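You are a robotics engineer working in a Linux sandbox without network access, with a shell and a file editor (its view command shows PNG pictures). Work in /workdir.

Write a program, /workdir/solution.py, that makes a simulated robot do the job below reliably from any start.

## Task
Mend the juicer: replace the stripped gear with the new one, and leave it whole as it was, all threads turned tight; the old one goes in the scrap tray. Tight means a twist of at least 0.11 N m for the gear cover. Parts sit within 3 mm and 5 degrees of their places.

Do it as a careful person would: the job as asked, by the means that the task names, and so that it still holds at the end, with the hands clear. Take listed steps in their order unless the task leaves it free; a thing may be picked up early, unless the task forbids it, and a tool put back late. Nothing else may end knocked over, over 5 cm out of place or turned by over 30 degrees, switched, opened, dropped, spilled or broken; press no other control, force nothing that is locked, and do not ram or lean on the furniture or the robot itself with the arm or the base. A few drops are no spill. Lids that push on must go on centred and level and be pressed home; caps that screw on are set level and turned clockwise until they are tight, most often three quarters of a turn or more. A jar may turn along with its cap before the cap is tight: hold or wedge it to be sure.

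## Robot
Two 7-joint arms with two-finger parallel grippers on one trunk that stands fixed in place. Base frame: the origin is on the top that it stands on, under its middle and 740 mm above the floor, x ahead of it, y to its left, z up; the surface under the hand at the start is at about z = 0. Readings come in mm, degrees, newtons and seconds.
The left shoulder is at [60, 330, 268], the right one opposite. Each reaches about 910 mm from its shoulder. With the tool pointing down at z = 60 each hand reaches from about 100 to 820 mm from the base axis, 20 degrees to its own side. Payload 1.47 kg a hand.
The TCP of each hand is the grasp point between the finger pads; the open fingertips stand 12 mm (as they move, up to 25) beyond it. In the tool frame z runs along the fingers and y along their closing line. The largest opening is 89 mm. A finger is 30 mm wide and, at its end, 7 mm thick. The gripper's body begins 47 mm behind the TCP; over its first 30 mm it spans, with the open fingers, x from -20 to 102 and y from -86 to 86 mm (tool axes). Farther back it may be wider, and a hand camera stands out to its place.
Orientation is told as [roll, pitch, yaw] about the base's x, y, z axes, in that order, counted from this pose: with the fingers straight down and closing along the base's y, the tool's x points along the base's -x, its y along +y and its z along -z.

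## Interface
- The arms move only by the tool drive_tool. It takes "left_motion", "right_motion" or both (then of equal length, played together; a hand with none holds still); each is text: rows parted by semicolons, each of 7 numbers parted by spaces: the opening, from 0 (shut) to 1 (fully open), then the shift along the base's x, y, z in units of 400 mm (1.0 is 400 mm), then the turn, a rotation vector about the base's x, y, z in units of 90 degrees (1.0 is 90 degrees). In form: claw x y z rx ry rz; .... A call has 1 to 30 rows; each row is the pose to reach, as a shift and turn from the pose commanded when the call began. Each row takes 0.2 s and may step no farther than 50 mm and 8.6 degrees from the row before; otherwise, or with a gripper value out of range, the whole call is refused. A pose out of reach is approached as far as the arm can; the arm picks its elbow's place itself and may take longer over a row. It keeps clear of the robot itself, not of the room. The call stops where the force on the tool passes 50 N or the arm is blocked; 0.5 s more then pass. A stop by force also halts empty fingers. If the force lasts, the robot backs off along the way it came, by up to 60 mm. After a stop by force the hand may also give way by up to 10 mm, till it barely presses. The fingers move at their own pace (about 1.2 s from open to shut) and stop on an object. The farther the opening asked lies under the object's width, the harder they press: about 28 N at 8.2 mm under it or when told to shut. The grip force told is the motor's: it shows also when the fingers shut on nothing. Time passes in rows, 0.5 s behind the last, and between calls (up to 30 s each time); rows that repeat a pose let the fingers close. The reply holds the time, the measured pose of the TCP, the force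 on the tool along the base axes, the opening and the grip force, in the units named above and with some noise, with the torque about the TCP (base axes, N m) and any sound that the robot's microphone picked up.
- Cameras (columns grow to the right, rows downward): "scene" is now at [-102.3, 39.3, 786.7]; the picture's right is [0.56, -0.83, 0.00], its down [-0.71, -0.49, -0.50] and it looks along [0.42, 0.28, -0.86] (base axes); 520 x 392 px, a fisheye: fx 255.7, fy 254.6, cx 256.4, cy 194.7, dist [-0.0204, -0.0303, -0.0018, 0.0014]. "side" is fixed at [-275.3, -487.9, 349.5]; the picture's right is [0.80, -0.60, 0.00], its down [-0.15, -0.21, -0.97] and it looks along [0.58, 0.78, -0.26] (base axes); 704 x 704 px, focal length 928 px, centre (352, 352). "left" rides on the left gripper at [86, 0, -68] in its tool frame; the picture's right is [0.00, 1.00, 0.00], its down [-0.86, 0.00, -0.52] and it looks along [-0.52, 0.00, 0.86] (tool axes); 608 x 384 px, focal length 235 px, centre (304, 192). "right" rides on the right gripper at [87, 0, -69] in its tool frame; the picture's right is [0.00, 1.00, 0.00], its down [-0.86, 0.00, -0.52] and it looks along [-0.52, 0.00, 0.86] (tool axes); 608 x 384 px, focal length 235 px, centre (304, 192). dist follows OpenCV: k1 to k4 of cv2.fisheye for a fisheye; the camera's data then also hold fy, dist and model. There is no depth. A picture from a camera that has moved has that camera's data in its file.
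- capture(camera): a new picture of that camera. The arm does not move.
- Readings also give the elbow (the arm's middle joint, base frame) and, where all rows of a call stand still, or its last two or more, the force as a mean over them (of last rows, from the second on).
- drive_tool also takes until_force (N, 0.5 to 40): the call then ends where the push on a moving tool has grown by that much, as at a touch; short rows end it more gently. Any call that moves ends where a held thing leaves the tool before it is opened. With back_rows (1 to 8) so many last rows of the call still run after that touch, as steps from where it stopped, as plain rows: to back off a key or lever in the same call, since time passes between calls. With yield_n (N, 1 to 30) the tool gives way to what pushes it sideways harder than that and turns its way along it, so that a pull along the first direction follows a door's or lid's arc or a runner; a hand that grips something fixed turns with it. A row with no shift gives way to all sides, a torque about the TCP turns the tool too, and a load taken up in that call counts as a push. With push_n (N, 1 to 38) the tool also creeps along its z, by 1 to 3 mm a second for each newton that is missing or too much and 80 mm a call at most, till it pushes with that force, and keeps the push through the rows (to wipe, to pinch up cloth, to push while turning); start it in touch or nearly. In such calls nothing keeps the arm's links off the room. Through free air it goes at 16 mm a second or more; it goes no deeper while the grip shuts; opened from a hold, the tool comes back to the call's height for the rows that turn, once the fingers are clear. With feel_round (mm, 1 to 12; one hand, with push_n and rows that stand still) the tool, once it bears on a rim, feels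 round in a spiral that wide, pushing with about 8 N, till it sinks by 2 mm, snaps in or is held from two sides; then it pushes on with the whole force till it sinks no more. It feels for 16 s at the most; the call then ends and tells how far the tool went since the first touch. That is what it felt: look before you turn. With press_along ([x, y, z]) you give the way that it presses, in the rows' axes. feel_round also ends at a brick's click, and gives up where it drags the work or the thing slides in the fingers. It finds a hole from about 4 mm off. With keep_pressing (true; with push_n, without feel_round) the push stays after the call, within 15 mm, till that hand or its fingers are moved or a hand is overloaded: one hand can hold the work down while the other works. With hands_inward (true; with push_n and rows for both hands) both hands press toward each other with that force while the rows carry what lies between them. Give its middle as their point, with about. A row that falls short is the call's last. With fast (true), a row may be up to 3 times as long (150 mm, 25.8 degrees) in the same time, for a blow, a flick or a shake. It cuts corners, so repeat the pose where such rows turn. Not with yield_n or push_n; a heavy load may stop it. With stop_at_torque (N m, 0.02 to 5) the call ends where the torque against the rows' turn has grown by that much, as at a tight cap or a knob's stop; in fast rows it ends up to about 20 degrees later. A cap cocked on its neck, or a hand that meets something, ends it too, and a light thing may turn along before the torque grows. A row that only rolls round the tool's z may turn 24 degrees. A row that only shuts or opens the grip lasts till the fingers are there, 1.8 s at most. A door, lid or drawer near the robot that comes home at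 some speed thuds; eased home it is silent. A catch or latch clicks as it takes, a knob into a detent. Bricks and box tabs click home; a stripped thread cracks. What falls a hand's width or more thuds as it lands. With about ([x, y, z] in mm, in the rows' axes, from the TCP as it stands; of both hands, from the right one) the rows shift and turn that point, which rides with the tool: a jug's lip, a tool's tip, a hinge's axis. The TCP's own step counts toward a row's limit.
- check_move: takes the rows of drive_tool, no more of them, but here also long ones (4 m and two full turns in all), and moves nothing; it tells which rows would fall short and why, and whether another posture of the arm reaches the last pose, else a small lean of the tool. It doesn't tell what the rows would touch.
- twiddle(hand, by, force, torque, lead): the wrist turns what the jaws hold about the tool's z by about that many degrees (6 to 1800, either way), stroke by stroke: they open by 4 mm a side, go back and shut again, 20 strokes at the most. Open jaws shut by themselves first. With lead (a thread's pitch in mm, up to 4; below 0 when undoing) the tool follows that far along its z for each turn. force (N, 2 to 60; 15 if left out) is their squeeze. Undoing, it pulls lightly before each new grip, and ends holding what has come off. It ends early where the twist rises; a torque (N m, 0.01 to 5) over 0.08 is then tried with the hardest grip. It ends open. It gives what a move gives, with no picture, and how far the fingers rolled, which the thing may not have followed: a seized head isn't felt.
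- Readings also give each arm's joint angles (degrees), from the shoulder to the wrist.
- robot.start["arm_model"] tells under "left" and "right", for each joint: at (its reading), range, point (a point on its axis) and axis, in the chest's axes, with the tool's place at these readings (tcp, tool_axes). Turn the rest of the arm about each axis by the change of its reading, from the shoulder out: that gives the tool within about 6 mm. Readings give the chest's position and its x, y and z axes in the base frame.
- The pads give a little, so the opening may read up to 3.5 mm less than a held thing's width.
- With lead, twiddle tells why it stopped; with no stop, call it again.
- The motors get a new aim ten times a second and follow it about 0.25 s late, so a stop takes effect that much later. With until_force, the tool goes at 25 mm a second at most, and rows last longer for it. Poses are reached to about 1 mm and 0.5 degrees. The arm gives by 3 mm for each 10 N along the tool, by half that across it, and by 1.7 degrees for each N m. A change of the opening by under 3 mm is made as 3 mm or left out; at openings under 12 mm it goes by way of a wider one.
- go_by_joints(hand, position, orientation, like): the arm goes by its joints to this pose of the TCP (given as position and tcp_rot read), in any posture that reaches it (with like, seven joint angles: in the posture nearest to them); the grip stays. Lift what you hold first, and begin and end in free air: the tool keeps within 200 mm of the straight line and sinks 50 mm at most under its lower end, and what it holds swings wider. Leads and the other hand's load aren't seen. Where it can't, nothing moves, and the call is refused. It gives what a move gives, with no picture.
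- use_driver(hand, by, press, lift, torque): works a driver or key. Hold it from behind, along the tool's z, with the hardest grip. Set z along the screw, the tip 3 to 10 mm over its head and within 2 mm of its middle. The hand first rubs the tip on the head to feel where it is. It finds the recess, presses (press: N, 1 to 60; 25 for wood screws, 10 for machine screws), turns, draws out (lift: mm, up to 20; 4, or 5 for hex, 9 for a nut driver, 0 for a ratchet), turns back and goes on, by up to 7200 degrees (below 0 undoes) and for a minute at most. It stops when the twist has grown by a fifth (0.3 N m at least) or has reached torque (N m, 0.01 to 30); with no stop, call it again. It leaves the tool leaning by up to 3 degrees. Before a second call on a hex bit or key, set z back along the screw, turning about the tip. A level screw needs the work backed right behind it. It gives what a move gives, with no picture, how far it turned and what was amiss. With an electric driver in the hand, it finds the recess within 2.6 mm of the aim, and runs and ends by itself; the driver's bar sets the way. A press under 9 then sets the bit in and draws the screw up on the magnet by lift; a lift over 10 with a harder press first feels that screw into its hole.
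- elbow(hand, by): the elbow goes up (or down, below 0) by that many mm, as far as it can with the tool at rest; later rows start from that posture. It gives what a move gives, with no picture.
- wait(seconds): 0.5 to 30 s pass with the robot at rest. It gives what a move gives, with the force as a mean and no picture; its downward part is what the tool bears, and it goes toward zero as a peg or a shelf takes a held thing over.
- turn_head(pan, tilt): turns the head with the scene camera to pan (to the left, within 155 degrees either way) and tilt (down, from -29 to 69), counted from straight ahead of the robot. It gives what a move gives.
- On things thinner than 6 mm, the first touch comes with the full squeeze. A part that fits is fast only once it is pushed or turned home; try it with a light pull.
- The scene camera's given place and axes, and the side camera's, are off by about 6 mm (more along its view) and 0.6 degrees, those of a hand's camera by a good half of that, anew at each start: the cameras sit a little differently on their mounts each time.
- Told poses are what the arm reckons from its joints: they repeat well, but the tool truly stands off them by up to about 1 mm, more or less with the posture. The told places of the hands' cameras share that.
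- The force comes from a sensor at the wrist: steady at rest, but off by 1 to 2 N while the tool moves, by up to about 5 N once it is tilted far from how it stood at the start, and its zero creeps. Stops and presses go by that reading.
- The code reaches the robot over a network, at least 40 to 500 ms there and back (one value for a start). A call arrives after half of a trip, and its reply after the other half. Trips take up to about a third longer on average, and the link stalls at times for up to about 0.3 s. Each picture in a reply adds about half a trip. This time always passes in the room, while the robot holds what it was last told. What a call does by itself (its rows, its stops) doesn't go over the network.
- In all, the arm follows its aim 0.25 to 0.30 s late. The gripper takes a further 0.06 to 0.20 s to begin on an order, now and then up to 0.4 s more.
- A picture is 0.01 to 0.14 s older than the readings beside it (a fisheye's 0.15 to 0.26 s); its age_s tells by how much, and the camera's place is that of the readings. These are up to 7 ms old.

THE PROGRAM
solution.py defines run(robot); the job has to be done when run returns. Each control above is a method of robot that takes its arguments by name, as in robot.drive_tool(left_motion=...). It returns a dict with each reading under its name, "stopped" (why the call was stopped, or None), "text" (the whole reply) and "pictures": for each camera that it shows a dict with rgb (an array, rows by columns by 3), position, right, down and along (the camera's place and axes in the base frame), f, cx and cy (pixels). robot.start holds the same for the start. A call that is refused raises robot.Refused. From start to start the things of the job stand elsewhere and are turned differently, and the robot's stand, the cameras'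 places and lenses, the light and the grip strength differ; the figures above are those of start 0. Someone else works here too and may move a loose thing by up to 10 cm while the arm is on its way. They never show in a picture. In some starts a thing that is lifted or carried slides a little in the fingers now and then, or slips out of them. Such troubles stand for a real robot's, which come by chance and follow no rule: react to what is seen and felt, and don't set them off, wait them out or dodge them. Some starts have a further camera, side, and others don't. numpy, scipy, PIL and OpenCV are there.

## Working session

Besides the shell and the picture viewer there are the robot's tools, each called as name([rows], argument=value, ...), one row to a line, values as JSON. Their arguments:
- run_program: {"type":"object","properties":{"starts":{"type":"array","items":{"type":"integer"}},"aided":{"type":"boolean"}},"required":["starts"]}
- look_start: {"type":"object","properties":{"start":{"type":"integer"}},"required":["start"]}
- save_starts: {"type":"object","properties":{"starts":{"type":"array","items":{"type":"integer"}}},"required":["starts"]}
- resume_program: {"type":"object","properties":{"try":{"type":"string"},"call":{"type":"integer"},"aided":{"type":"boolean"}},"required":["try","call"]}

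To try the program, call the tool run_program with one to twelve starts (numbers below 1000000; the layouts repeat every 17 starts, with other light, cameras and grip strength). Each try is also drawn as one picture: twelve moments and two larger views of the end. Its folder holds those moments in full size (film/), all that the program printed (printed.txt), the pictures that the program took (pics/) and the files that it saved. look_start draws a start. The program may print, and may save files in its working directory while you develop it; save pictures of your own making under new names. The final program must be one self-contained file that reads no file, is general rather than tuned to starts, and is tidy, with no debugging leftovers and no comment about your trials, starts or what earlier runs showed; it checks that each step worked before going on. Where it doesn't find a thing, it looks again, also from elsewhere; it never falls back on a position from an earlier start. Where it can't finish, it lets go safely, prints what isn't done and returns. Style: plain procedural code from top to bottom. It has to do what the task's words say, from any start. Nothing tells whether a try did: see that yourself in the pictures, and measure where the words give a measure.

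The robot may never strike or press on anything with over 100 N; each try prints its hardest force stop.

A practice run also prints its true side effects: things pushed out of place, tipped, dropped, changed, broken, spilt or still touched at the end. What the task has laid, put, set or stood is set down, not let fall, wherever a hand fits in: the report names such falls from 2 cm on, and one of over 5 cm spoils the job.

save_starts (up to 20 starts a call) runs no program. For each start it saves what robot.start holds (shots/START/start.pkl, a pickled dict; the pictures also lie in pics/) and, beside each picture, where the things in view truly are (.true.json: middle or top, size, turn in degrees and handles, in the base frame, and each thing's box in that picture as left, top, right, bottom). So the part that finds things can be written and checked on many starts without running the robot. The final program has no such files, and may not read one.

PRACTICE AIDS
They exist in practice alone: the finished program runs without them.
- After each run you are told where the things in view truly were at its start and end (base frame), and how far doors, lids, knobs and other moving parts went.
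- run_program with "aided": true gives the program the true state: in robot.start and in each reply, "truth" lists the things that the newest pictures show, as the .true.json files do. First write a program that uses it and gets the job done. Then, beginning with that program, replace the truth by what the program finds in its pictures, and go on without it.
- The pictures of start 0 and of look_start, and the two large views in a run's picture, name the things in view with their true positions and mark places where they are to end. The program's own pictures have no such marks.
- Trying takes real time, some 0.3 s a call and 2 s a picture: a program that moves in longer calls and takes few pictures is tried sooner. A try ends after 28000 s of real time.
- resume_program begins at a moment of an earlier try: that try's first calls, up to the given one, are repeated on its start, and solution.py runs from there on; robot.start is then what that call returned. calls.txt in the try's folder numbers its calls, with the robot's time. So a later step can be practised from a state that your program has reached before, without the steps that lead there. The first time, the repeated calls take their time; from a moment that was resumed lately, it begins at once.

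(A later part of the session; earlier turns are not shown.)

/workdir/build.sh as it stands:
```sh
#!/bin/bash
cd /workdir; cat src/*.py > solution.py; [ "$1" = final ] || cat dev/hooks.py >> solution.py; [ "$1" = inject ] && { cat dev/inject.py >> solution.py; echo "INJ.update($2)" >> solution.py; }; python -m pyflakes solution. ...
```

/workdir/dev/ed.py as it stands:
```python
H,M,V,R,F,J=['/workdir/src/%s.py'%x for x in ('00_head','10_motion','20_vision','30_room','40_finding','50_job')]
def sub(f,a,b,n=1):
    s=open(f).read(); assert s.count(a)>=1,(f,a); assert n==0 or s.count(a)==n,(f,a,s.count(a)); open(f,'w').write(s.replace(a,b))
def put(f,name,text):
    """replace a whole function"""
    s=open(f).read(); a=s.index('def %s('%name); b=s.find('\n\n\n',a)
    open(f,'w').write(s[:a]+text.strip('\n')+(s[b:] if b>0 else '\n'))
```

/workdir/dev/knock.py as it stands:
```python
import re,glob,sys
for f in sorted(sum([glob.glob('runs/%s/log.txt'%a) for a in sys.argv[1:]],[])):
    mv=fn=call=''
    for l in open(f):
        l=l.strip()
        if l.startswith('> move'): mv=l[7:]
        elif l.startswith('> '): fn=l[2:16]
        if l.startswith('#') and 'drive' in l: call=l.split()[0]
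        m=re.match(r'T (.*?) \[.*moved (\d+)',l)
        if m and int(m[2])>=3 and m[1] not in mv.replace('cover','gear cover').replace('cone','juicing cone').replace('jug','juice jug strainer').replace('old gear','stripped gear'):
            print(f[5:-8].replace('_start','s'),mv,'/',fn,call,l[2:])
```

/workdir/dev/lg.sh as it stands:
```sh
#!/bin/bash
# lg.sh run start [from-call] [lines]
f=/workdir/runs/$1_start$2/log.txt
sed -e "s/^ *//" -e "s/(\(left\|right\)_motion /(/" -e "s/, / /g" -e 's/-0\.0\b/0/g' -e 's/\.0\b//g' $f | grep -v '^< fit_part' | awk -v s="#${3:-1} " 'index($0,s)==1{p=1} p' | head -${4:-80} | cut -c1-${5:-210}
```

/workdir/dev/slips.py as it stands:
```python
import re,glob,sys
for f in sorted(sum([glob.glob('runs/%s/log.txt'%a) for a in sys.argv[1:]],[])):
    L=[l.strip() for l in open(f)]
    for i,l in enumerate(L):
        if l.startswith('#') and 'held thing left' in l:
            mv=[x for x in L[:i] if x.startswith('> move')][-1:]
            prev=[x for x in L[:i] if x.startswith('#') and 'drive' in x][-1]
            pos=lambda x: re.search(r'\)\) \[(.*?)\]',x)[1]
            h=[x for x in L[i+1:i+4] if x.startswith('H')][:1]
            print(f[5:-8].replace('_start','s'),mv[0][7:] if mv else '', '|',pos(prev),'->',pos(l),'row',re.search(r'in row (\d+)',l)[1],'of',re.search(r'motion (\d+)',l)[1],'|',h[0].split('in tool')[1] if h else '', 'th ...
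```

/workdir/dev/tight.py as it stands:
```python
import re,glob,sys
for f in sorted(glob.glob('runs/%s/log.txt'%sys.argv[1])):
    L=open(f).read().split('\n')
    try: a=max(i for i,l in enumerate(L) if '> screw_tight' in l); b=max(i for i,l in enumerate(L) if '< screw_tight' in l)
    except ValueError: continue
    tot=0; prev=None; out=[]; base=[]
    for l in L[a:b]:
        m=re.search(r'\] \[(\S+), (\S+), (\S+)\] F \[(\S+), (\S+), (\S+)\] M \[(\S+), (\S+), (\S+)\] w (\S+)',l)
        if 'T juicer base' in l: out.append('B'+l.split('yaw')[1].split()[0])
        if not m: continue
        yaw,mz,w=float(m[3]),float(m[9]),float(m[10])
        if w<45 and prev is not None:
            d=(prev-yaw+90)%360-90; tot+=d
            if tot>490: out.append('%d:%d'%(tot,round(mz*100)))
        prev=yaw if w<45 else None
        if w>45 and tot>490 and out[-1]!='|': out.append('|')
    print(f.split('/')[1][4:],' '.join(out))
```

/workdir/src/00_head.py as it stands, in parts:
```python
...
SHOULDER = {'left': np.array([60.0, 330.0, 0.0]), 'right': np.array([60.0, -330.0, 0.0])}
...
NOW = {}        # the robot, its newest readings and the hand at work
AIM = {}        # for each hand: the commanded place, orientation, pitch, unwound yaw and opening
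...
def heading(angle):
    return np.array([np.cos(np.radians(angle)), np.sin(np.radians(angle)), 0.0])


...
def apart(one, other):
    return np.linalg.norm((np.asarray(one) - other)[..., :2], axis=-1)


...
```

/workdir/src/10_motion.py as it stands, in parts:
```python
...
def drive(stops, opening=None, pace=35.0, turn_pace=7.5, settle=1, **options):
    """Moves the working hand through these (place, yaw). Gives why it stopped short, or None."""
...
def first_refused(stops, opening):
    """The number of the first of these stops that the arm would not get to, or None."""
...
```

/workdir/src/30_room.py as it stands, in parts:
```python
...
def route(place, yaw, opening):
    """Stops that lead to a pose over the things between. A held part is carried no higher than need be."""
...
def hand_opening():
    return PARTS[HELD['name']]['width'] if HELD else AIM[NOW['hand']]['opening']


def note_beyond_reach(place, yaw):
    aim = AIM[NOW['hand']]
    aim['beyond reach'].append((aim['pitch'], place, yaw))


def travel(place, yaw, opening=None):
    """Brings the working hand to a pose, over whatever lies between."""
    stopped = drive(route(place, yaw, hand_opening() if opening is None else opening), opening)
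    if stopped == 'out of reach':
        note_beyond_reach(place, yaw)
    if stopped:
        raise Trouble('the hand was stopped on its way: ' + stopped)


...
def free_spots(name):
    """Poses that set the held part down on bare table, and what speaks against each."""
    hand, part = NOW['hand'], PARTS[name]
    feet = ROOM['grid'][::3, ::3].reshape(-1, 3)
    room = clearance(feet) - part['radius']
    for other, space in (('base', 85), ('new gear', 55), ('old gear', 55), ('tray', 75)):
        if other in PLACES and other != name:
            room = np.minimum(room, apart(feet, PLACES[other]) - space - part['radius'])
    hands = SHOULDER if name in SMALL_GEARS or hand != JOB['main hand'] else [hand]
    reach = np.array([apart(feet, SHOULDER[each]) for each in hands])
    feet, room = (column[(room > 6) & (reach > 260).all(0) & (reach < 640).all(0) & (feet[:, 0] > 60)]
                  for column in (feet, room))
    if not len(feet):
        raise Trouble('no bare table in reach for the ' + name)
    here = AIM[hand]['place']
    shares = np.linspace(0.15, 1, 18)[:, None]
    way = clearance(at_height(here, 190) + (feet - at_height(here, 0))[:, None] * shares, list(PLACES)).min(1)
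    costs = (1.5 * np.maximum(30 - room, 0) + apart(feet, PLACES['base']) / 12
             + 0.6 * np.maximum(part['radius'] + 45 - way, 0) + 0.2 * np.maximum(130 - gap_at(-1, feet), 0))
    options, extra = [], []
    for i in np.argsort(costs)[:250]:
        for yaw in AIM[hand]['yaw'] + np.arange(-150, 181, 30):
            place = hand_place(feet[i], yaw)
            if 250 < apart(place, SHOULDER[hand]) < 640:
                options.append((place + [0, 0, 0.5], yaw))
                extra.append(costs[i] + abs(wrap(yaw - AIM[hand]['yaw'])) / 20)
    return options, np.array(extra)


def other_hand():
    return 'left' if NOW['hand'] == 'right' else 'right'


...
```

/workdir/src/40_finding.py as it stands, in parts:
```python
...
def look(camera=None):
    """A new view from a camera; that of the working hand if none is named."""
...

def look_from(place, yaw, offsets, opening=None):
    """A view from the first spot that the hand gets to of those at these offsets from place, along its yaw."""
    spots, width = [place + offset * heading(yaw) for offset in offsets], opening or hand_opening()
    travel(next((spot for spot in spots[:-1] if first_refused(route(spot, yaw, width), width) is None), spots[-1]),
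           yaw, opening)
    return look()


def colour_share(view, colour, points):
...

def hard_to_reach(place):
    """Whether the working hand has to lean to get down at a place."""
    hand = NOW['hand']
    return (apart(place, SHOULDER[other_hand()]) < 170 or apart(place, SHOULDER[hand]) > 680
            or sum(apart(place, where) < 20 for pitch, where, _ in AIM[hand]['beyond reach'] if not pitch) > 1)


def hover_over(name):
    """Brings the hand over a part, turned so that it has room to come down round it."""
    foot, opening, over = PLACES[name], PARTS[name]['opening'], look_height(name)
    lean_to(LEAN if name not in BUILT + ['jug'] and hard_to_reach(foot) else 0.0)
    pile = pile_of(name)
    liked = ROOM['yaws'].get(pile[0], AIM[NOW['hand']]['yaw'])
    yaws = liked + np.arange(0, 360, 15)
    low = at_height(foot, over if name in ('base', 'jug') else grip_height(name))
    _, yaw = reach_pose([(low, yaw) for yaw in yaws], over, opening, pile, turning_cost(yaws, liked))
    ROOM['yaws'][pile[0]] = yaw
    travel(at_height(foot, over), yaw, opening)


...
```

```bash
cd /workdir && grep -n "^> move\|^> recover" runs/028_start63/log.txt | head -20; dev/lg.sh 028 63 165 48 200; echo -----;  dev/lg.sh 028 61 150 14 260
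```

```text
56:> move cone table
91:> move jug table
134:> move cover table
221:> move drive gear table
261:> move old gear tray
301:> move new gear base
343:> move drive gear base
394:> move cover base
432:> move cover base
467:> move cover base
502:> move cover base
537:> move cover base
572:> move cover base
607:> move cover base
642:> move cover base
677:> move cover base
712:> move cover base
747:> move cover base
782:> move cover base
817:> move cover base
#165 t282.9 drive ((10)) [200.3 -95.1 148.6] [-0.1 0.1 0] F [0.1 -0.3 0.2] M [0.05 0.05 0.01] w 36.4 J7 -107.4 
T drive gear [140 -152 52] tilt 0 yaw -105 footz 0 moved 83
#166 capture v027
< recognise drive gear [200.1 -95.3 0] = [139.6 -152 0] err [-0.4 0]
#167 check_move every row is in reach
GAP 34 examine drive gear
#168 t284.8 drive ((4)) [140.2 -152 148.8] [-0.1 0.1 0] F [0.2 -0.1 -0.1] M [0.02 0.05 0.01] w 36.4 J7 -101.5 
#169 capture v028
< recognise drive gear [139.6 -152 0] = [139 -152.6 0] err [-1 -0.6]
< examine drive gear = {..} 
#170 t286.4 drive ((3)) [138.6 -152.6 134.8] [-0.2 0.1 0] F [0.1 -0.2 0.1] M [0.04 0.02 0] w 36.4 J7 -101.4 
#171 t290.1 drive ((15) (until_force 4.00)) [138.5 -152.4 61.9] [-0.2 0.1 0] F [0.1 -0.1 -0.1] M [0.02 0.02 0] w 36.4 J7 -91.5 
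#172 t291.1 drive ((2)) [138.6 -152.4 61.9] [-0.2 0.1 0] F [0 -0.1 -0.1] M [0.04 0.02 0.01] w 12 J7 -91.5 
> lift 
#173 t292.6 drive ((4) (until_force 9.00)) [138.5 -152.7 80] [-0.1 0.1 0] F [0.1 -0.3 -0.4] M [0.04 0.04 0] w 12 J7 -92 
H drive gear in tool [-0.5 -0.3 10] tilt 0 footz 18
> bring_to_seat 
#174 check_move every row is in reach
GAP 90 bring_to_seat 
> look_at_seat 0.00 174.90
#175 check_move every row is in reach
#176 t298.1 drive ((23)) [407.1 183.9 174.6] [0.2 -0.1 0.1] F [0 -0.3 -0.3] M [0.05 0.02 0.01] w 12 J7 -140.6 
H drive gear in tool [-0.9 0.1 9.6] tilt 0 footz 113
#177 capture v029
< recognise base [346.9 183.6 0] = [346.9 183.6 0] err [-0.1 -0.4]
< pin_direction [346.9 183.6 0] = -107.66 
#178 t299.7 drive ((3)) [346.4 182.9 175.1] [0.2 -0.1 0] F [0.2 0.1 -0.3] M [0 0.04 0] w 12 J7 -135.9 
H drive gear in tool [-0.6 0.1 10.1] tilt 0 footz 113
#179 t303.6 drive ((20) (until_force 3.00)) [345.9 184.2 140.7] [0.2 0 0] F [-0.2 -0.3 -0.1] M [0.03 0.06 0] w 12 J7 -136.7 
H drive gear in tool [-1.1 -0.2 9.7] tilt 0 footz 79
#180 t305.4 drive ((6) (push_n 8.00)) [346.2 183.8 131.5] [0.1 0.1 0] F [-2.9 -3.1 8.9] M [-0.15 0.15 0] w 12 J7 -136.9 
H drive gear in tool [-0.8 0.2 9.5] tilt 0 footz 70
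#181 t306.4 drive ((2)) [346.3 183.9 131.5] [0.1 0.1 0] F [-2.7 -2.7 7.4] M [-0.13 0.12 0] w 12 J7 -136.9 
H drive gear in tool [-0.7 0.1 9.5] tilt 0 footz 70
> let_go 70
#182 t308.3 drive ((2)) [346.3 183.7 127.4] [0.2 0 0] F [0.1 -0.1 -0.1] M [0.04 0.03 0] w 35.6 J7 -137 
H drive gear in tool [-0.7 0.3 5.4] tilt 0 footz 70
#183 t310.1 drive ((6)) [346.1 183.5 215.6] [0.2 0 0] F [0.6 0 -0.2] M [0.01 0.1 -0.01] w 35.6 J7 -133.9 
> check_part drive gear
> examine drive gear
#184 check_move every row is in reach
GAP 90 examine drive gear
#185 t311.3 drive ((2)) [346.8 184.2 215.5] [0.2 0 0] F [0.3 -0.2 -0.2] M [0.04 0.06 0] w 35.6 J7 -134 
#186 capture v030
< recognise drive gear [346.7 184 70] = [346.6 183.6 70] err [-0.4 -0.4]
< examine drive gear = {..} 
> move cover base
> grip cover
-----
#150 t243 drive ((15) (until_force 4.00)) [244.8 55.2 61.9] [0 0 134.8] F [0 0.5 -0.1] M [-0.06 0 0] w 36.4 J7 114.8 
#151 t244.9 drive ((2)) [244.7 55.1 61.8] [0 0 134.8] F [0 0.5 -0.1] M [-0.07 0 0] w 12 J7 114.9 
> lift 
#152 t246.4 drive ((4) (until_force 9.00)) [245.2 55.2 80.5] [0 0 134.8] F [-0.2 0.2 -0.9] M [-0.03 -0.03 -0.01] w 12 J7 113.1 
H drive gear in tool [-0.7 1 12.5] tilt 0 footz 16
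> bring_to_seat 
#153 check_move every row is in reach
GAP 65 bring_to_seat 
> look_at_seat 134.80 174.80
#154 check_move every row is in reach
#155 t249.2 drive ((11)) [133.7 218.3 175.6] [0.1 0 134.8] F [0.2 0.5 -0.5] M [-0.07 0.03 0] w 12 J7 136.4 right hand out of reach approached as far as the arm can: row 9 (row 9: the arm would meet the other arm; short by 9 mm and 0 degrees)
H drive gear in tool [-1 1.4 12.6] tilt 0 footz 111
!! Trouble('the hand was stopped on its way: out of reach')
> recover drive gear
```

```bash
cd /workdir && dev/lg.sh 028 63 187 42 200; dev/lg.sh 028 63 55 12 200
```

```text
#187 t313.3 drive ((5)) [364.3 61.9 277.2] [-0.2 -0.2 0] F [0.4 -0.2 0] M [0.04 0.08 0] w 35.6 J7 -132 
#188 t317.8 drive ((19)) [363.9 62.1 277.8] [-0.3 0 -128.1] F [0.2 0 -0.1] M [0.02 0.04 0.01] w 35.6 J7 -8.5 
#189 t319.8 drive ((7)) [364.3 62.7 278.6] [-0.1 -25.1 -127.6] F [-0.1 -0.2 -0.2] M [-0.01 0.02 -0.03] w 35.6 J7 -17.9 
#190 check_move every row is in reach
GAP 47 examine cover
#191 t324 drive ((17)) [170.6 204.6 114.3] [0 -24.9 121.5] F [0.5 -0.1 -0.9] M [0.06 0.13 0.05] w 53.6 J7 81.6 
#192 capture v031
< recognise cover [170.3 205.3 0] = [170.2 205.3 0] err [0.2 0.3]
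< examine cover = {..} 
#193 t325.6 drive ((3)) [169.9 205 75.3] [0.1 -24.9 121.6] F [0.5 -0.2 -0.8] M [0.06 0.13 0.03] w 53.6 J7 77.7 
#194 t326.6 drive ((2) (until_force 4.00)) [170.4 205.1 67.4] [0 -24.9 121.5] F [0.8 0.1 -0.7] M [0.02 0.16 0.05] w 53.6 J7 76.8 
#195 t328.2 drive ((2)) [170.2 205.3 67.3] [0 -24.9 121.6] F [0.8 0 -0.5] M [-0.01 0.18 0.05] w 38.8 J7 76.8 
> lift 
#196 t329.7 drive ((4) (until_force 9.00)) [170.5 205.2 85.2] [0 -24.9 121.6] F [0.7 0.1 -1.5] M [0.03 0.16 0.05] w 38.8 J7 78.6 
H gear cover in tool [18.6 -0.3 39] tilt 0 footz 18
> put_aside 
#197 check_move every row is in reach
GAP 29 put_aside 
> set_down [170.1 204.9 67.8] -238.38 0.00
#198 t331 drive ((2)) [170.3 204.8 89.8] [0 -24.9 121.6] F [0.6 -0.1 -1.6] M [0.06 0.14 0.04] w 38.8 J7 79.1 
H gear cover in tool [17.7 0.2 39] tilt 0 footz 23
#199 t333.9 drive ((12) (until_force 3.00)) [171 204.8 67.4] [0.1 -24.9 121.5] F [0.8 -0.3 -1] M [0.08 0.14 0.03] w 38.8 J7 76.8 
H gear cover in tool [17.7 -0.2 38.5] tilt 0 footz 0
> let_go 0.00
#200 t335.4 drive ((2)) [169.9 204.5 67.3] [0 -24.9 121.6] F [0.7 -0.2 -0.7] M [0.07 0.15 0.04] w 54 J7 76.8 
H gear cover in tool [18.2 0.2 38.2] tilt 0 footz 0
#201 t336.8 drive ((4)) [169.8 205.1 114.8] [0 -24.9 121.6] F [0.6 0 -1] M [0.05 0.14 0.04] w 54 J7 81.9 
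> check_part cover
> examine cover
#202 check_move every row is in reach
GAP 46 examine cover
#203 t337.9 drive ((2)) [170.8 205.3 114.4] [0 -24.9 121.6] F [0.5 0 -0.9] M [0.04 0.12 0.04] w 54 J7 81.9 
#204 capture v032
< recognise cover [170.9 204.8 0] = [170.2 204.4 0] err [0.2 0.4]
< examine cover = {..} 
> move cover base
> grip cover
> examine cover
#205 check_move every row is in reach
GAP 47 examine cover
#206 t339.4 drive ((2)) [170.2 204 114.8] [0 -25.1 121.9] F [0.9 0.1 -0.8] M [0.02 0.18 0.07] w 54 J7 81.4 
#207 capture v033
#55 t96.1 drive ((7)) [293.7 -176.7 160.6] [-0.1 0.1 -107.8] F [0 -0.2 -0.1] M [0.05 0.02 0] w 36 J7 -31.7 
> check_part jug
> examine jug
#56 check_move every row is in reach
GAP 112 examine jug
#57 t97.8 drive ((4)) [320 -93.7 160.2] [-0.1 -0.1 -107.7] F [0.3 -0.3 -0.4] M [0.05 0.06 0.01] w 36 J7 -27.3 
#58 capture v013
< recognise jug [320.3 -93.7 0] = [320.2 -93.6 0] err [0.2 0.4]
< examine jug = {..} 
< handle_direction [320.2 -93.6 0] = None 
> move cover table
> grip cover
```

```bash
cd /workdir && cat > /tmp/p5.py <<'EOF'
exec(open('/workdir/dev/ed.py').read())
s=open(F).read(); a=s.index('def hard_to_reach('); b=s.index('def hover_over(')
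open(F,'w').write(s[:a]+s[b:])
sub(R, '''def travel(place, yaw, opening=None):
    """Brings the working hand to a pose, over whatever lies between."""
    stopped = drive(route(place, yaw, hand_opening() if opening is None else opening), opening)
    if stopped == 'out of reach':
        note_beyond_reach(place, yaw)
''', '''def hard_to_reach(places, margin=0.0):
    """Whether the working hand has to lean to get down at these places."""
    hand = NOW['hand']
    refusals = sum(apart(places, where) < 20 + margin for pitch, where, _ in AIM[hand]['beyond reach'] if not pitch)
    return ((apart(places, SHOULDER[other_hand()]) < 170 + margin) | (apart(places, SHOULDER[hand]) > 680 - margin)
            | (refusals > 1))


def travel(place, yaw, opening=None, leeway=0.0):
    """Brings the working hand to a pose, or within leeway of it, over whatever lies between."""
    stopped = drive(route(place, yaw, opening or hand_opening()), opening)
    if stopped == 'out of reach':
        if np.linalg.norm(AIM[NOW['hand']]['place'] - place) < leeway:
            return
        note_beyond_reach(place, yaw)
''')
sub(R, '''    feet, room = (column[(room > 6) & (reach > 260).all(0) & (reach < 640).all(0) & (feet[:, 0] > 60)]
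                  for column in (feet, room))
''', '''    fit = (room > 6) & (reach > 260).all(0) & (reach < 640).all(0) & (feet[:, 0] > 60) & ~hard_to_reach(feet, 30)
    feet, room = feet[fit], room[fit]
''')
put(F, 'look_from', '''
def look_from(place, yaw, offsets, opening=None):
    """A view from the first spot that the hand gets to of those at these offsets from place, along its yaw."""
    spots, width = [place + offset * heading(yaw) for offset in offsets], opening or hand_opening()
    spot = next((spot for spot in spots[:-1] if first_refused(route(spot, yaw, width), width) is None), spots[-1])
    travel(spot, yaw, opening, 30.0)
    return look()
''')
EOF
python /tmp/p5.py && ./build.sh; python dev/knock.py '028_*' | cut -c1-220; python dev/tight.py '028_*' | cut -c1-200;  python dev/slips.py '028_*' | cut -c1-200
```

```text
1624 solution.py
028s64 cover table / regrip_cover - #82 drive gear [332.0 -126.0 122.0] tilt 5 yaw 91.0 footz 68.0 moved 4
028s64 cover table / lift #83 drive gear [329.0 -125.0 122.0] tilt 0 yaw 91.0 footz 70.0 moved 3
start52 492:1 498:2 504:0 510:2 516:3 518:6 521:8 523:8 526:10 528:13 531:13 533:17 535:18 538:18
start60 492:-1 498:0 503:-1 510:-1 516:4 522:8 524:12 527:13 529:16 532:16 534:17 536:19 539:20
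start61 492:0 498:2 504:1 510:2 516:2 522:8 524:11 527:12 529:14 532:12 534:18 536:18 539:20
start64 491:-3 497:-2 503:-1 510:1 515:2 521:9 524:12 526:12 529:15 531:17 534:20 536:20
start65 491:-2 497:-1 503:-2 509:-2 515:1 521:5 524:10 526:11 528:13 531:16 534:17 536:18
start66 492:3 498:2 504:1 510:-1 516:4 522:8 524:8 527:11 529:5 532:15 534:17 536:18 539:19
start67 492:1 498:1 504:2 510:0 516:3 522:9 525:10 527:12 530:14 532:14 534:17
start68 492:2 498:2 504:2 510:0 516:2 522:10 524:11 527:10 529:14 532:13 534:16 536:20 539:19 542:19
start69 492:1 497:2 504:1 509:0 515:3 521:8 524:10 526:13 529:14 531:17 534:18 536:20
start71 492:2 498:0 504:2 510:2 516:3 522:7 525:10 527:12 529:12 532:13 534:6 537:15 539:16 542:18 544:18
start72 491:-2 497:-2 503:-1 509:-2 515:-2 521:7 524:7 526:4 532:9 535:15 537:18 540:19 542:20
028s67 cover table | 133.1, 186.6, 137.5 -> 132.9, 186.4, 256.9 row 24 of 24 |  [-0.6 -0.1 165.9] tilt 0 footz 67.0 
```

run_program(starts=[63,73,74,75,76,77,78,79,80,81,82,84], aided=true)

```text
start 63: the program ran to its end; ended at 440 s after 268 calls; force stops 0; side effects: none; picture: runs/029_start63/film.png
truly, at the start (base frame, mm): juicer base middle [347.0, 184.0, 40.0], turned -108.0 degrees; new gear middle [95.0, -49.0, 10.0], turned -167.0 degrees; juice jug middle [344.0, 174.0, 115.0], turned -108.0 degrees; strainer middle [347.0, 184.0, 147.0], turned -108.0 degrees; juicing cone middle [347.0, 184.0, 165.0], turned -108.0 degrees; gear cover middle [347.0, 184.0, 87.0], turned -108.0 degrees; press scrap top [206.0, 39.0, 4.0], turned 111.0 degrees; scrap tray middle [206.0, 39.0, 13.0], turned 111.0 degrees; juicer leaflet middle [659.0, 142.0, 133.0], turned -141.0 degrees
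truly, at the end (base frame, mm): juicer base middle [347.0, 184.0, 40.0], turned -108.0 degrees; new gear middle [336.0, 152.0, 72.0], turned -62.0 degrees; juice jug middle [343.0, 174.0, 115.0], turned -108.0 degrees; strainer middle [347.0, 184.0, 147.0], turned -108.0 degrees; juicing cone middle [347.0, 184.0, 165.0], turned -107.0 degrees; gear cover middle [347.0, 184.0, 87.0], turned -63.0 degrees; stripped gear middle [211.0, 34.0, 14.0], turned -123.0 degrees; press scrap top [206.0, 39.0, 4.0], turned 111.0 degrees; scrap tray middle [206.0, 39.0, 13.0], turned 111.0 degrees; juicer leaflet middle [659.0, 142.0, 133.0], turned -141.0 degrees
Done. The gear cover took a twist of 0.19 N m.
end 268 calls 41 pics 624 s real; cpu 15

start 73: the program ran to its end; ended at 444 s after 268 calls; force stops 0; side effects: none; picture: runs/029_start73/film.png
truly, at the start (base frame, mm): juicer base middle [335.0, -194.0, 40.0], turned 77.0 degrees; new gear middle [284.0, -51.0, 10.0], turned 12.0 degrees; juice jug middle [338.0, -184.0, 115.0], turned 77.0 degrees; strainer middle [335.0, -194.0, 147.0], turned 77.0 degrees; juicing cone middle [335.0, -194.0, 165.0], turned 77.0 degrees; gear cover middle [335.0, -194.0, 87.0], turned 77.0 degrees; press scrap top [148.0, -77.0, 4.0], turned -136.0 degrees; juicer leaflet middle [246.0, -584.0, 133.0], turned 124.0 degrees; scrap tray middle [148.0, -77.0, 13.0], turned -136.0 degrees
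truly, at the end (base frame, mm): juicer base middle [333.0, -196.0, 40.0], turned 74.0 degrees; new gear middle [342.0, -163.0, 72.0], turned -5.0 degrees; juice jug middle [335.0, -185.0, 115.0], turned 77.0 degrees; strainer middle [332.0, -196.0, 147.0], turned 77.0 degrees; juicing cone middle [333.0, -196.0, 165.0], turned 76.0 degrees; gear cover middle [333.0, -195.0, 87.0], turned -71.0 degrees; stripped gear middle [149.0, -75.0, 13.0], turned 91.0 degrees; press scrap top [148.0, -77.0, 4.0], turned -136.0 degrees; scrap tray middle [148.0, -77.0, 13.0], turned -136.0 degrees; juicer leaflet middle [244.0, -585.0, 133.0], turned 125.0 degrees
Done. The gear cover took a twist of 0.18 N m.
end 268 calls 40 pics 658 s real; cpu 16

start 74: the program ran to its end; ended at 492 s after 272 calls; force stops 0; side effects: none; picture: runs/029_start74/film.png
truly, at the start (base frame, mm): juicer base middle [310.0, -61.0, 40.0], turned 74.0 degrees; new gear middle [332.0, -243.0, 10.0], turned 148.0 degrees; juice jug middle [313.0, -51.0, 115.0], turned 74.0 degrees; strainer middle [310.0, -61.0, 147.0], turned 74.0 degrees; juicing cone middle [310.0, -61.0, 165.0], turned 74.0 degrees; gear cover middle [310.0, -61.0, 87.0], turned 74.0 degrees; press scrap top [165.0, 46.0, 4.0], turned -142.0 degrees
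truly, at the end (base frame, mm): juicer base middle [311.0, -63.0, 40.0], turned 69.0 degrees; juice jug middle [315.0, -52.0, 115.0], turned 73.0 degrees; strainer middle [312.0, -62.0, 147.0], turned 73.0 degrees; juicing cone middle [311.0, -63.0, 165.0], turned 74.0 degrees; gear cover middle [311.0, -63.0, 87.0], turned -81.0 degrees; stripped gear middle [163.0, 41.0, 13.0], turned 179.0 degrees; press scrap top [165.0, 46.0, 4.0], turned -142.0 degrees; scrap tray middle [165.0, 46.0, 13.0], turned -142.0 degrees; ring gear middle [-14.0, 127.0, 29.0], turned 135.0 degrees
Done. The gear cover took a twist of 0.20 N m.
end 272 calls 39 pics 731 s real; cpu 15

start 75: the program ran to its end; ended at 486 s after 265 calls; force stops 0; side effects: none; picture: runs/029_start75/film.png
truly, at the start (base frame, mm): juicer base middle [277.0, 204.0, 40.0], turned -111.0 degrees; new gear middle [104.0, -53.0, 10.0], turned -28.0 degrees; juice jug middle [273.0, 194.0, 115.0], turned -111.0 degrees; strainer middle [277.0, 204.0, 147.0], turned -111.0 degrees; juicing cone middle [277.0, 204.0, 165.0], turned -111.0 degrees; gear cover middle [277.0, 204.0, 87.0], turned -111.0 degrees; press scrap top [235.0, -200.0, 4.0], turned -90.0 degrees; juicer leaflet middle [528.0, 364.0, 133.0], turned -76.0 degrees
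truly, at the end (base frame, mm): juicer base middle [277.0, 204.0, 40.0], turned -111.0 degrees; new gear middle [264.0, 173.0, 72.0], turned 61.0 degrees; juice jug middle [272.0, 194.0, 115.0], turned -112.0 degrees; strainer middle [276.0, 204.0, 147.0], turned -112.0 degrees; juicing cone middle [276.0, 205.0, 165.0], turned -111.0 degrees; gear cover middle [277.0, 204.0, 87.0], turned -63.0 degrees; stripped gear middle [232.0, -199.0, 13.0], turned -111.0 degrees; press scrap top [235.0, -200.0, 4.0], turned -90.0 degrees; juicer leaflet middle [528.0, 364.0, 133.0], turned -76.0 degrees
Done. The gear cover took a twist of 0.17 N m.
end 265 calls 40 pics 637 s real; cpu 16

start 76: the program ran to its end; ended at 209 s after 128 calls; force stops 0; side effects: none; picture: runs/029_start76/film.png
truly, at the start (base frame, mm): juicer base middle [244.0, 287.0, 40.0], turned -67.0 degrees; new gear middle [261.0, 21.0, 10.0], turned 69.0 degrees; juice jug middle [248.0, 277.0, 115.0], turned -67.0 degrees; strainer middle [244.0, 287.0, 147.0], turned -67.0 degrees; juicing cone middle [244.0, 287.0, 165.0], turned -67.0 degrees; gear cover middle [244.0, 287.0, 87.0], turned -67.0 degrees; press scrap top [157.0, 24.0, 4.0], turned -80.0 degrees; juicer leaflet middle [543.0, 430.0, 133.0], turned -105.0 degrees; scrap tray middle [157.0, 24.0, 13.0], turned -80.0 degrees
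truly, at the end (base frame, mm): juicer base middle [244.0, 287.0, 40.0], turned -67.0 degrees; new gear middle [261.0, 21.0, 10.0], turned 69.0 degrees; drive gear middle [244.0, 287.0, 122.0], turned -67.0 degrees; juice jug middle [475.0, 89.0, 26.0], turned -67.0 degrees; strainer middle [470.0, 99.0, 58.0], turned -68.0 degrees; juicing cone middle [365.0, 159.0, 26.0], turned -67.0 degrees; gear cover middle [244.0, 287.0, 91.0], turned 134.0 degrees; press scrap top [157.0, 24.0, 4.0], turned -80.0 degrees; juicer leaflet middle [543.0, 430.0, 133.0], turned -105.0 degrees; scrap tray middle [157.0, 24.0, 13.0], turned -80.0 degrees
#45 !! move jug table/lift the jug left the fingers
#111 !! move cover table/put_aside/set_down the hand was stopped on its way: out of reach
#112 !! recover cover/free_the_hand/lift the cover does not come up: out of reach
#113 !! recover cover/free_the_hand/lift the cover does not come up: out of reach
#114 !! recover cover/free_the_hand/lift the cover does not come up: out of reach
#115 !! recover cover/free_the_hand/lift the cover does not come up: out of reach
#116 !! recover cover/free_the_hand/lift the cover does not come up: out of reach
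#117 !! recover cover/free_the_hand/lift the cover does not come up: out of reach
#118 !! recover cover/free_the_hand/lift the cover does not come up: out of reach
Stopped because the cover does not come up: out of reach.
Not done: the stripped gear is not in the scrap tray.
Not done: not fitted or not tight: new gear, cover, jug, cone.
end 128 calls 22 pics 309 s real; cpu 11

start 77: the program ran to its end; ended at 439 s after 274 calls; force stops 0; side effects: none; picture: runs/029_start77/film.png
truly, at the start (base frame, mm): juicer base middle [279.0, 275.0, 40.0], turned -154.0 degrees; new gear middle [165.0, 118.0, 10.0], turned -96.0 degrees; juice jug middle [270.0, 271.0, 115.0], turned -154.0 degrees; strainer middle [279.0, 275.0, 147.0], turned -154.0 degrees; juicing cone middle [279.0, 275.0, 165.0], turned -154.0 degrees; gear cover middle [279.0, 275.0, 87.0], turned -154.0 degrees; press scrap top [143.0, -11.0, 4.0], turned -10.0 degrees; drill leaflet middle [539.0, -520.0, 133.0], turned -90.0 degrees; juicer leaflet middle [526.0, 362.0, 133.0], turned -89.0 degrees; nylon planet gear middle [270.0, -330.0, 19.0], turned -90.0 degrees; steel planet gear middle [270.0, -380.0, 19.0], turned -90.0 degrees; planet carrier middle [265.0, -260.0, 23.0], turned -90.0 degrees
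truly, at the end (base frame, mm): juicer base middle [279.0, 275.0, 40.0], turned -154.0 degrees; new gear middle [249.0, 260.0, 72.0], turned -156.0 degrees; juice jug middle [270.0, 271.0, 115.0], turned -154.0 degrees; strainer middle [279.0, 275.0, 147.0], turned -154.0 degrees; juicing cone middle [279.0, 276.0, 165.0], turned 90.0 degrees; gear cover middle [279.0, 275.0, 87.0], turned 124.0 degrees; stripped gear middle [149.0, -7.0, 14.0], turned -154.0 degrees; press scrap top [143.0, -11.0, 4.0], turned -10.0 degrees; juicer leaflet middle [526.0, 362.0, 133.0], turned -89.0 degrees; scrap tray middle [143.0, -11.0, 13.0], turned -10.0 degrees
Done. The gear cover took a twist of 0.16 N m.
end 274 calls 41 pics 625 s real; cpu 16

start 78: the program ran to its end; ended at 437 s after 264 calls; force stops 0; side effects: none; picture: runs/029_start78/film.png
truly, at the start (base frame, mm): juicer base middle [170.0, 182.0, 40.0], turned -86.0 degrees; new gear middle [241.0, -51.0, 10.0], turned 81.0 degrees; juice jug middle [171.0, 171.0, 115.0], turned -86.0 degrees; strainer middle [170.0, 182.0, 147.0], turned -86.0 degrees; juicing cone middle [170.0, 182.0, 165.0], turned -86.0 degrees; gear cover middle [170.0, 182.0, 87.0], turned -86.0 degrees; press scrap top [235.0, -200.0, 4.0], turned -90.0 degrees; juicer leaflet middle [489.0, 417.0, 133.0], turned -99.0 degrees
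truly, at the end (base frame, mm): juicer base middle [170.0, 182.0, 40.0], turned -86.0 degrees; new gear middle [172.0, 148.0, 72.0], turned 82.0 degrees; juice jug middle [172.0, 171.0, 115.0], turned -86.0 degrees; strainer middle [171.0, 182.0, 147.0], turned -86.0 degrees; juicing cone middle [171.0, 182.0, 165.0], turned -71.0 degrees; gear cover middle [170.0, 182.0, 87.0], turned 144.0 degrees; stripped gear middle [238.0, -199.0, 14.0], turned -86.0 degrees; press scrap top [235.0, -200.0, 4.0], turned -90.0 degrees; juicer leaflet middle [489.0, 417.0, 133.0], turned -99.0 degrees
Done. The gear cover took a twist of 0.18 N m.
end 264 calls 39 pics 647 s real; cpu 16

start 79: the program ran to its end; ended at 491 s after 271 calls; force stops 0; side effects: none; picture: runs/029_start79/film.png
truly, at the start (base frame, mm): juicer base middle [182.0, 25.0, 40.0], turned -90.0 degrees; new gear middle [186.0, -96.0, 10.0], turned -29.0 degrees; juice jug middle [182.0, 14.0, 115.0], turned -90.0 degrees; strainer middle [182.0, 25.0, 147.0], turned -90.0 degrees; juicing cone middle [182.0, 25.0, 165.0], turned -90.0 degrees; gear cover middle [182.0, 25.0, 87.0], turned -90.0 degrees; press scrap top [251.0, -274.0, 4.0], turned -152.0 degrees; juicer leaflet middle [463.0, 252.0, 133.0], turned -98.0 degrees; scrap tray middle [251.0, -274.0, 13.0], turned -152.0 degrees; ring gear middle [270.0, -450.0, 29.0], turned -90.0 degrees
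truly, at the end (base frame, mm): juicer base middle [181.0, 25.0, 40.0], turned -90.0 degrees; new gear middle [182.0, -9.0, 72.0], turned 1.0 degrees; juice jug middle [182.0, 14.0, 115.0], turned -91.0 degrees; strainer middle [182.0, 24.0, 147.0], turned -92.0 degrees; juicing cone middle [181.0, 25.0, 165.0], turned 36.0 degrees; gear cover middle [181.0, 25.0, 87.0], turned -42.0 degrees; stripped gear middle [252.0, -275.0, 13.0], turned -120.0 degrees; press scrap top [251.0, -274.0, 4.0], turned -152.0 degrees; scrap tray middle [251.0, -274.0, 13.0], turned -152.0 degrees; juicer leaflet middle [463.0, 252.0, 133.0], turned -98.0 degrees
Done. The gear cover took a twist of 0.17 N m.
end 271 calls 42 pics 657 s real; cpu 17

start 80: the program ran to its end; ended at 470 s after 267 calls; force stops 0; side effects: none; picture: runs/029_start80/film.png
truly, at the start (base frame, mm): juicer base middle [347.0, 184.0, 40.0], turned -108.0 degrees; new gear middle [95.0, -49.0, 10.0], turned -167.0 degrees; juice jug middle [344.0, 174.0, 115.0], turned -108.0 degrees; strainer middle [347.0, 184.0, 147.0], turned -108.0 degrees; juicing cone middle [347.0, 184.0, 165.0], turned -108.0 degrees; gear cover middle [347.0, 184.0, 87.0], turned -108.0 degrees; press scrap top [206.0, 39.0, 4.0], turned 111.0 degrees; juicer leaflet middle [659.0, 142.0, 133.0], turned -141.0 degrees; scrap tray middle [206.0, 39.0, 13.0], turned 111.0 degrees
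truly, at the end (base frame, mm): juicer base middle [347.0, 184.0, 40.0], turned -108.0 degrees; new gear middle [337.0, 152.0, 72.0], turned -92.0 degrees; juice jug middle [344.0, 174.0, 115.0], turned -108.0 degrees; strainer middle [347.0, 184.0, 147.0], turned -108.0 degrees; juicing cone middle [347.0, 184.0, 165.0], turned 103.0 degrees; gear cover middle [347.0, 184.0, 87.0], turned -58.0 degrees; stripped gear middle [212.0, 41.0, 14.0], turned -107.0 degrees; press scrap top [206.0, 39.0, 4.0], turned 111.0 degrees; scrap tray middle [206.0, 39.0, 13.0], turned 111.0 degrees; juicer leaflet middle [659.0, 142.0, 133.0], turned -141.0 degrees
Done. The gear cover took a twist of 0.18 N m.
end 267 calls 40 pics 659 s real; cpu 15

start 81: the program ran to its end; ended at 430 s after 274 calls; force stops 0; side effects: none; picture: runs/029_start81/film.png
truly, at the start (base frame, mm): juicer base middle [328.0, -125.0, 40.0], turned 90.0 degrees; new gear middle [139.0, -89.0, 10.0], turned 149.0 degrees; juice jug middle [328.0, -114.0, 115.0], turned 90.0 degrees; strainer middle [328.0, -125.0, 147.0], turned 90.0 degrees; juicing cone middle [328.0, -125.0, 165.0], turned 90.0 degrees; gear cover middle [328.0, -125.0, 87.0], turned 90.0 degrees; press scrap top [159.0, 52.0, 4.0], turned -144.0 degrees; scrap tray middle [159.0, 52.0, 13.0], turned -144.0 degrees
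truly, at the end (base frame, mm): juicer base middle [328.0, -125.0, 40.0], turned 90.0 degrees; juice jug middle [328.0, -114.0, 115.0], turned 91.0 degrees; strainer middle [328.0, -125.0, 147.0], turned 91.0 degrees; juicing cone middle [328.0, -125.0, 165.0], turned 90.0 degrees; gear cover middle [328.0, -125.0, 87.0], turned -54.0 degrees; stripped gear middle [156.0, 55.0, 13.0], turned 165.0 degrees; press scrap top [159.0, 52.0, 4.0], turned -144.0 degrees; scrap tray middle [159.0, 52.0, 13.0], turned -144.0 degrees
#129 !! move new gear base/grip new gear the fingers did not come down round the new gear
Done. The gear cover took a twist of 0.18 N m.
end 274 calls 43 pics 642 s real; cpu 15

start 82: the program ran to its end; ended at 444 s after 283 calls; force stops 0; side effects: none; picture: runs/029_start82/film.png
truly, at the start (base frame, mm): juicer base middle [406.0, -53.0, 40.0], turned 138.0 degrees; new gear middle [135.0, 82.0, 10.0], turned 21.0 degrees; juice jug middle [398.0, -46.0, 115.0], turned 138.0 degrees; strainer middle [406.0, -53.0, 147.0], turned 138.0 degrees; juicing cone middle [406.0, -53.0, 165.0], turned 138.0 degrees; gear cover middle [406.0, -53.0, 87.0], turned 138.0 degrees; press scrap top [127.0, -57.0, 4.0], turned 132.0 degrees; juicer leaflet middle [369.0, -486.0, 133.0], turned 137.0 degrees; scrap tray middle [127.0, -57.0, 13.0], turned 132.0 degrees
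truly, at the end (base frame, mm): juicer base middle [406.0, -53.0, 40.0], turned 138.0 degrees; new gear middle [381.0, -30.0, 72.0], turned 110.0 degrees; juice jug middle [397.0, -46.0, 115.0], turned 138.0 degrees; strainer middle [406.0, -53.0, 147.0], turned 139.0 degrees; juicing cone middle [407.0, -53.0, 165.0], turned 122.0 degrees; gear cover middle [406.0, -53.0, 87.0], turned 175.0 degrees; stripped gear middle [129.0, -55.0, 13.0], turned 48.0 degrees; press scrap top [127.0, -57.0, 4.0], turned 132.0 degrees; scrap tray middle [127.0, -57.0, 13.0], turned 132.0 degrees
Done. The gear cover took a twist of 0.18 N m.
end 283 calls 42 pics 664 s real; cpu 16

start 84: the program ran to its end; ended at 478 s after 278 calls; force stops 0; side effects: none; picture: runs/029_start84/film.png
truly, at the start (base frame, mm): juicer base middle [133.0, 186.0, 40.0], turned -30.0 degrees; new gear middle [271.0, -17.0, 10.0], turned -83.0 degrees; juice jug middle [142.0, 181.0, 115.0], turned -30.0 degrees; strainer middle [133.0, 186.0, 147.0], turned -30.0 degrees; juicing cone middle [133.0, 186.0, 165.0], turned -30.0 degrees; gear cover middle [133.0, 186.0, 87.0], turned -30.0 degrees; press scrap top [342.0, 130.0, 4.0], turned -73.0 degrees; drill leaflet middle [411.0, 749.0, 133.0], turned 45.0 degrees; scrap tray middle [342.0, 130.0, 13.0], turned -73.0 degrees; nylon planet gear middle [467.0, 424.0, 19.0], turned 45.0 degrees; steel planet gear middle [502.0, 460.0, 19.0], turned 45.0 degrees; planet carrier middle [421.0, 371.0, 23.0], turned 45.0 degrees; nylon planet gear middle [502.0, 389.0, 19.0], turned 45.0 degrees; steel planet gear middle [537.0, 424.0, 19.0], turned 45.0 degrees; ring gear middle [410.0, 297.0, 29.0], turned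 45.0 degrees; gear board middle [474.0, 361.0, 12.0], turned 135.0 degrees
truly, at the end (base frame, mm): juicer base middle [133.0, 186.0, 40.0], turned -30.0 degrees; new gear middle [162.0, 169.0, 72.0], turned -82.0 degrees; juice jug middle [142.0, 181.0, 115.0], turned -30.0 degrees; strainer middle [133.0, 186.0, 147.0], turned -30.0 degrees; juicing cone middle [133.0, 187.0, 165.0], turned -30.0 degrees; gear cover middle [133.0, 186.0, 87.0], turned -113.0 degrees; stripped gear middle [341.0, 131.0, 14.0], turned -30.0 degrees; press scrap top [342.0, 130.0, 4.0], turned -73.0 degrees; scrap tray middle [342.0, 130.0, 13.0], turned -73.0 degrees; ring gear middle [410.0, 297.0, 29.0], turned 45.0 degrees; planet carrier middle [421.0, 371.0, 23.0], turned 45.0 degrees; juicer leaflet middle [-234.0, 13.0, 133.0], turned 50.0 degrees; wear plate middle [484.0, 308.0, 23.0], turned 45.0 degrees
Done. The gear cover took a twist of 0.16 N m.
end 278 calls 42 pics 714 s real; cpu 16
```

```bash
cd /workdir && dev/lg.sh 029 76 104 32 290; dev/lg.sh 029 76 119 30 290 | tail -22; python dev/knock.py '029_*' | cut -c1-220
```

```text
#104 capture v021
#105 t173.9 drive ((2)) [243 288.1 130] [-0.2 0.1 154] F [0.2 -0.2 0.2] M [0.03 0.02 0] w 54.1 J7 94.2 
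#106 t175.6 drive ((2)) [242.7 287.9 130.2] [0.1 -0.1 154] F [0.3 -0.2 0.5] M [0.04 0.06 0.01] w 37.6 J7 94 
#107 t181.3 drive ((25) (stop_at_torque 0.80)) [243.6 287.4 131.6] [0 0.1 -31] F [1.2 -0.4 0] M [-0.1 -0.08 0] w 37.6 J7 -68.7 
H gear cover in tool [0.2 -0.7 40.6] tilt 0 footz 66
#108 t183.4 drive ((7) (until_force 6.00)) [242.8 287.7 137.8] [0.1 0.2 -30.9] F [0.5 -0.1 -0.5] M [0.03 0.04 0] w 37.6 J7 -68.7 
H gear cover in tool [-0.2 0.3 40.8] tilt 0 footz 72
> lift 
#109 t188.9 drive ((24) (until_force 9.00)) [242.6 287.7 256.5] [0 0.1 -30.9] F [0.1 -0.2 -0.5] M [0.05 0.01 0] w 37.6 J7 -70 
H gear cover in tool [0.1 -0.9 40.5] tilt 0 footz 191
> put_aside 
#110 check_move every row is in reach
GAP 29 put_aside 
> set_down [395.3 -35.2 65.5] -31.01 0.00
#111 t190.2 drive ((24)) [242.5 287.6 263.2] [0 0.2 -30.9] F [0.2 -0.2 -0.5] M [0.04 0.03 0] w 37.6 J7 -70.1 right hand out of reach approached as far as the arm can: row 1 (row 1: the arm would meet the other arm; short by 8 mm and 0 degrees)
H gear cover in tool [0 -0.8 40.2] tilt 0 footz 198
!! Trouble('the hand was stopped on its way: out of reach')
> recover cover
> free_the_hand 
> lift 
#112 t191.1 drive ((3) (until_force 9.00)) [242.7 287.6 263.4] [0 0.2 -30.9] F [0.2 -0.3 -0.4] M [0.05 0.03 0.01] w 37.6 J7 -70.1 right hand out of reach approached as far as the arm can: row 1 (row 1: the arm would meet the other arm; short by 5 mm and 0 degrees)
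H gear cover in tool [-0.7 -0.4 40.4] tilt 0 footz 198
!! Trouble('the cover does not come up: out of reach')
> recover cover
> free_the_hand 
> lift 
#113 t192 drive ((3) (until_force 9.00)) [242.7 287.5 263.4] [0 0.2 -30.9] F [0.3 -0.2 -0.7] M [0.04 0.05 0] w 37.6 J7 -70.1 right hand out of reach approached as far as the arm can: row 1 (row 1: the arm would meet the other arm; short by 5 mm and 0 degrees)
H gear cover in tool [-0.7 -0.3 40.4] tilt 0 footz 198
!! Trouble('the cover does not come up: out of reach')
> recover cover
> free_the_hand 
> lift 
!! Trouble('the cover does not come up: out of reach')
> recover cover
> free_the_hand 
> lift 
#121 t199.3 drive ((3) (until_force 9.00)) [242.7 287.6 263.4] [0 0.2 -30.9] F [0.2 -0.2 -0.5] M [0.04 0.03 0] w 37.6 J7 -70.1 right hand out of reach approached as far as the arm can: row 1 (row 1: the arm would meet the other arm; short by 5 mm and 0 degrees)
H gear cover in tool [0.2 -0.9 40.4] tilt 0 footz 198
!! Trouble('the cover does not come up: out of reach')
> recover cover
> free_the_hand 
> lift 
#122 t200.2 drive ((3) (until_force 9.00)) [242.7 287.6 263.4] [0 0.2 -30.9] F [0.1 -0.2 -0.6] M [0.04 0.02 0] w 37.6 J7 -70.1 right hand out of reach approached as far as the arm can: row 1 (row 1: the arm would meet the other arm; short by 5 mm and 0 degrees)
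H gear cover in tool [0.2 -0.9 40.4] tilt 0 footz 198
!! Trouble('the cover does not come up: out of reach')
> free_the_hand 
> lift 
#123 t201.1 drive ((3) (until_force 9.00)) [242.7 287.5 263.4] [0 0.2 -30.9] F [0.1 -0.2 -0.5] M [0.04 0.02 0] w 37.6 J7 -70.1 right hand out of reach approached as far as the arm can: row 1 (row 1: the arm would meet the other arm; short by 5 mm and 0 degrees)
H gear cover in tool [-0.7 -0.3 40.4] tilt 0 footz 198
!! Trouble('the cover does not come up: out of reach')
> free_the_hand 
> lift 
#124 t202 drive ((3) (until_force 9.00)) [242.7 287.5 263.4] [0 0.2 -30.9] F [0.2 -0.4 -0.5] M [0.07 0.02 0] w 37.6 J7 -70.1 right hand out of reach approached as far as the arm can: row 1 (row 1: the arm would meet the other arm; short by 5 mm and 0 degrees)
H gear cover in tool [-0.7 -0.3 40.4] tilt 0 footz 198
029s74 cover table / regrip_cover - #82 drive gear [314.0 -61.0 122.0] tilt 4 yaw 74.0 footz 68.0 moved 4
029s74 cover table / lift #83 drive gear [311.0 -61.0 122.0] tilt 1 yaw 74.0 footz 69.0 moved 3
```

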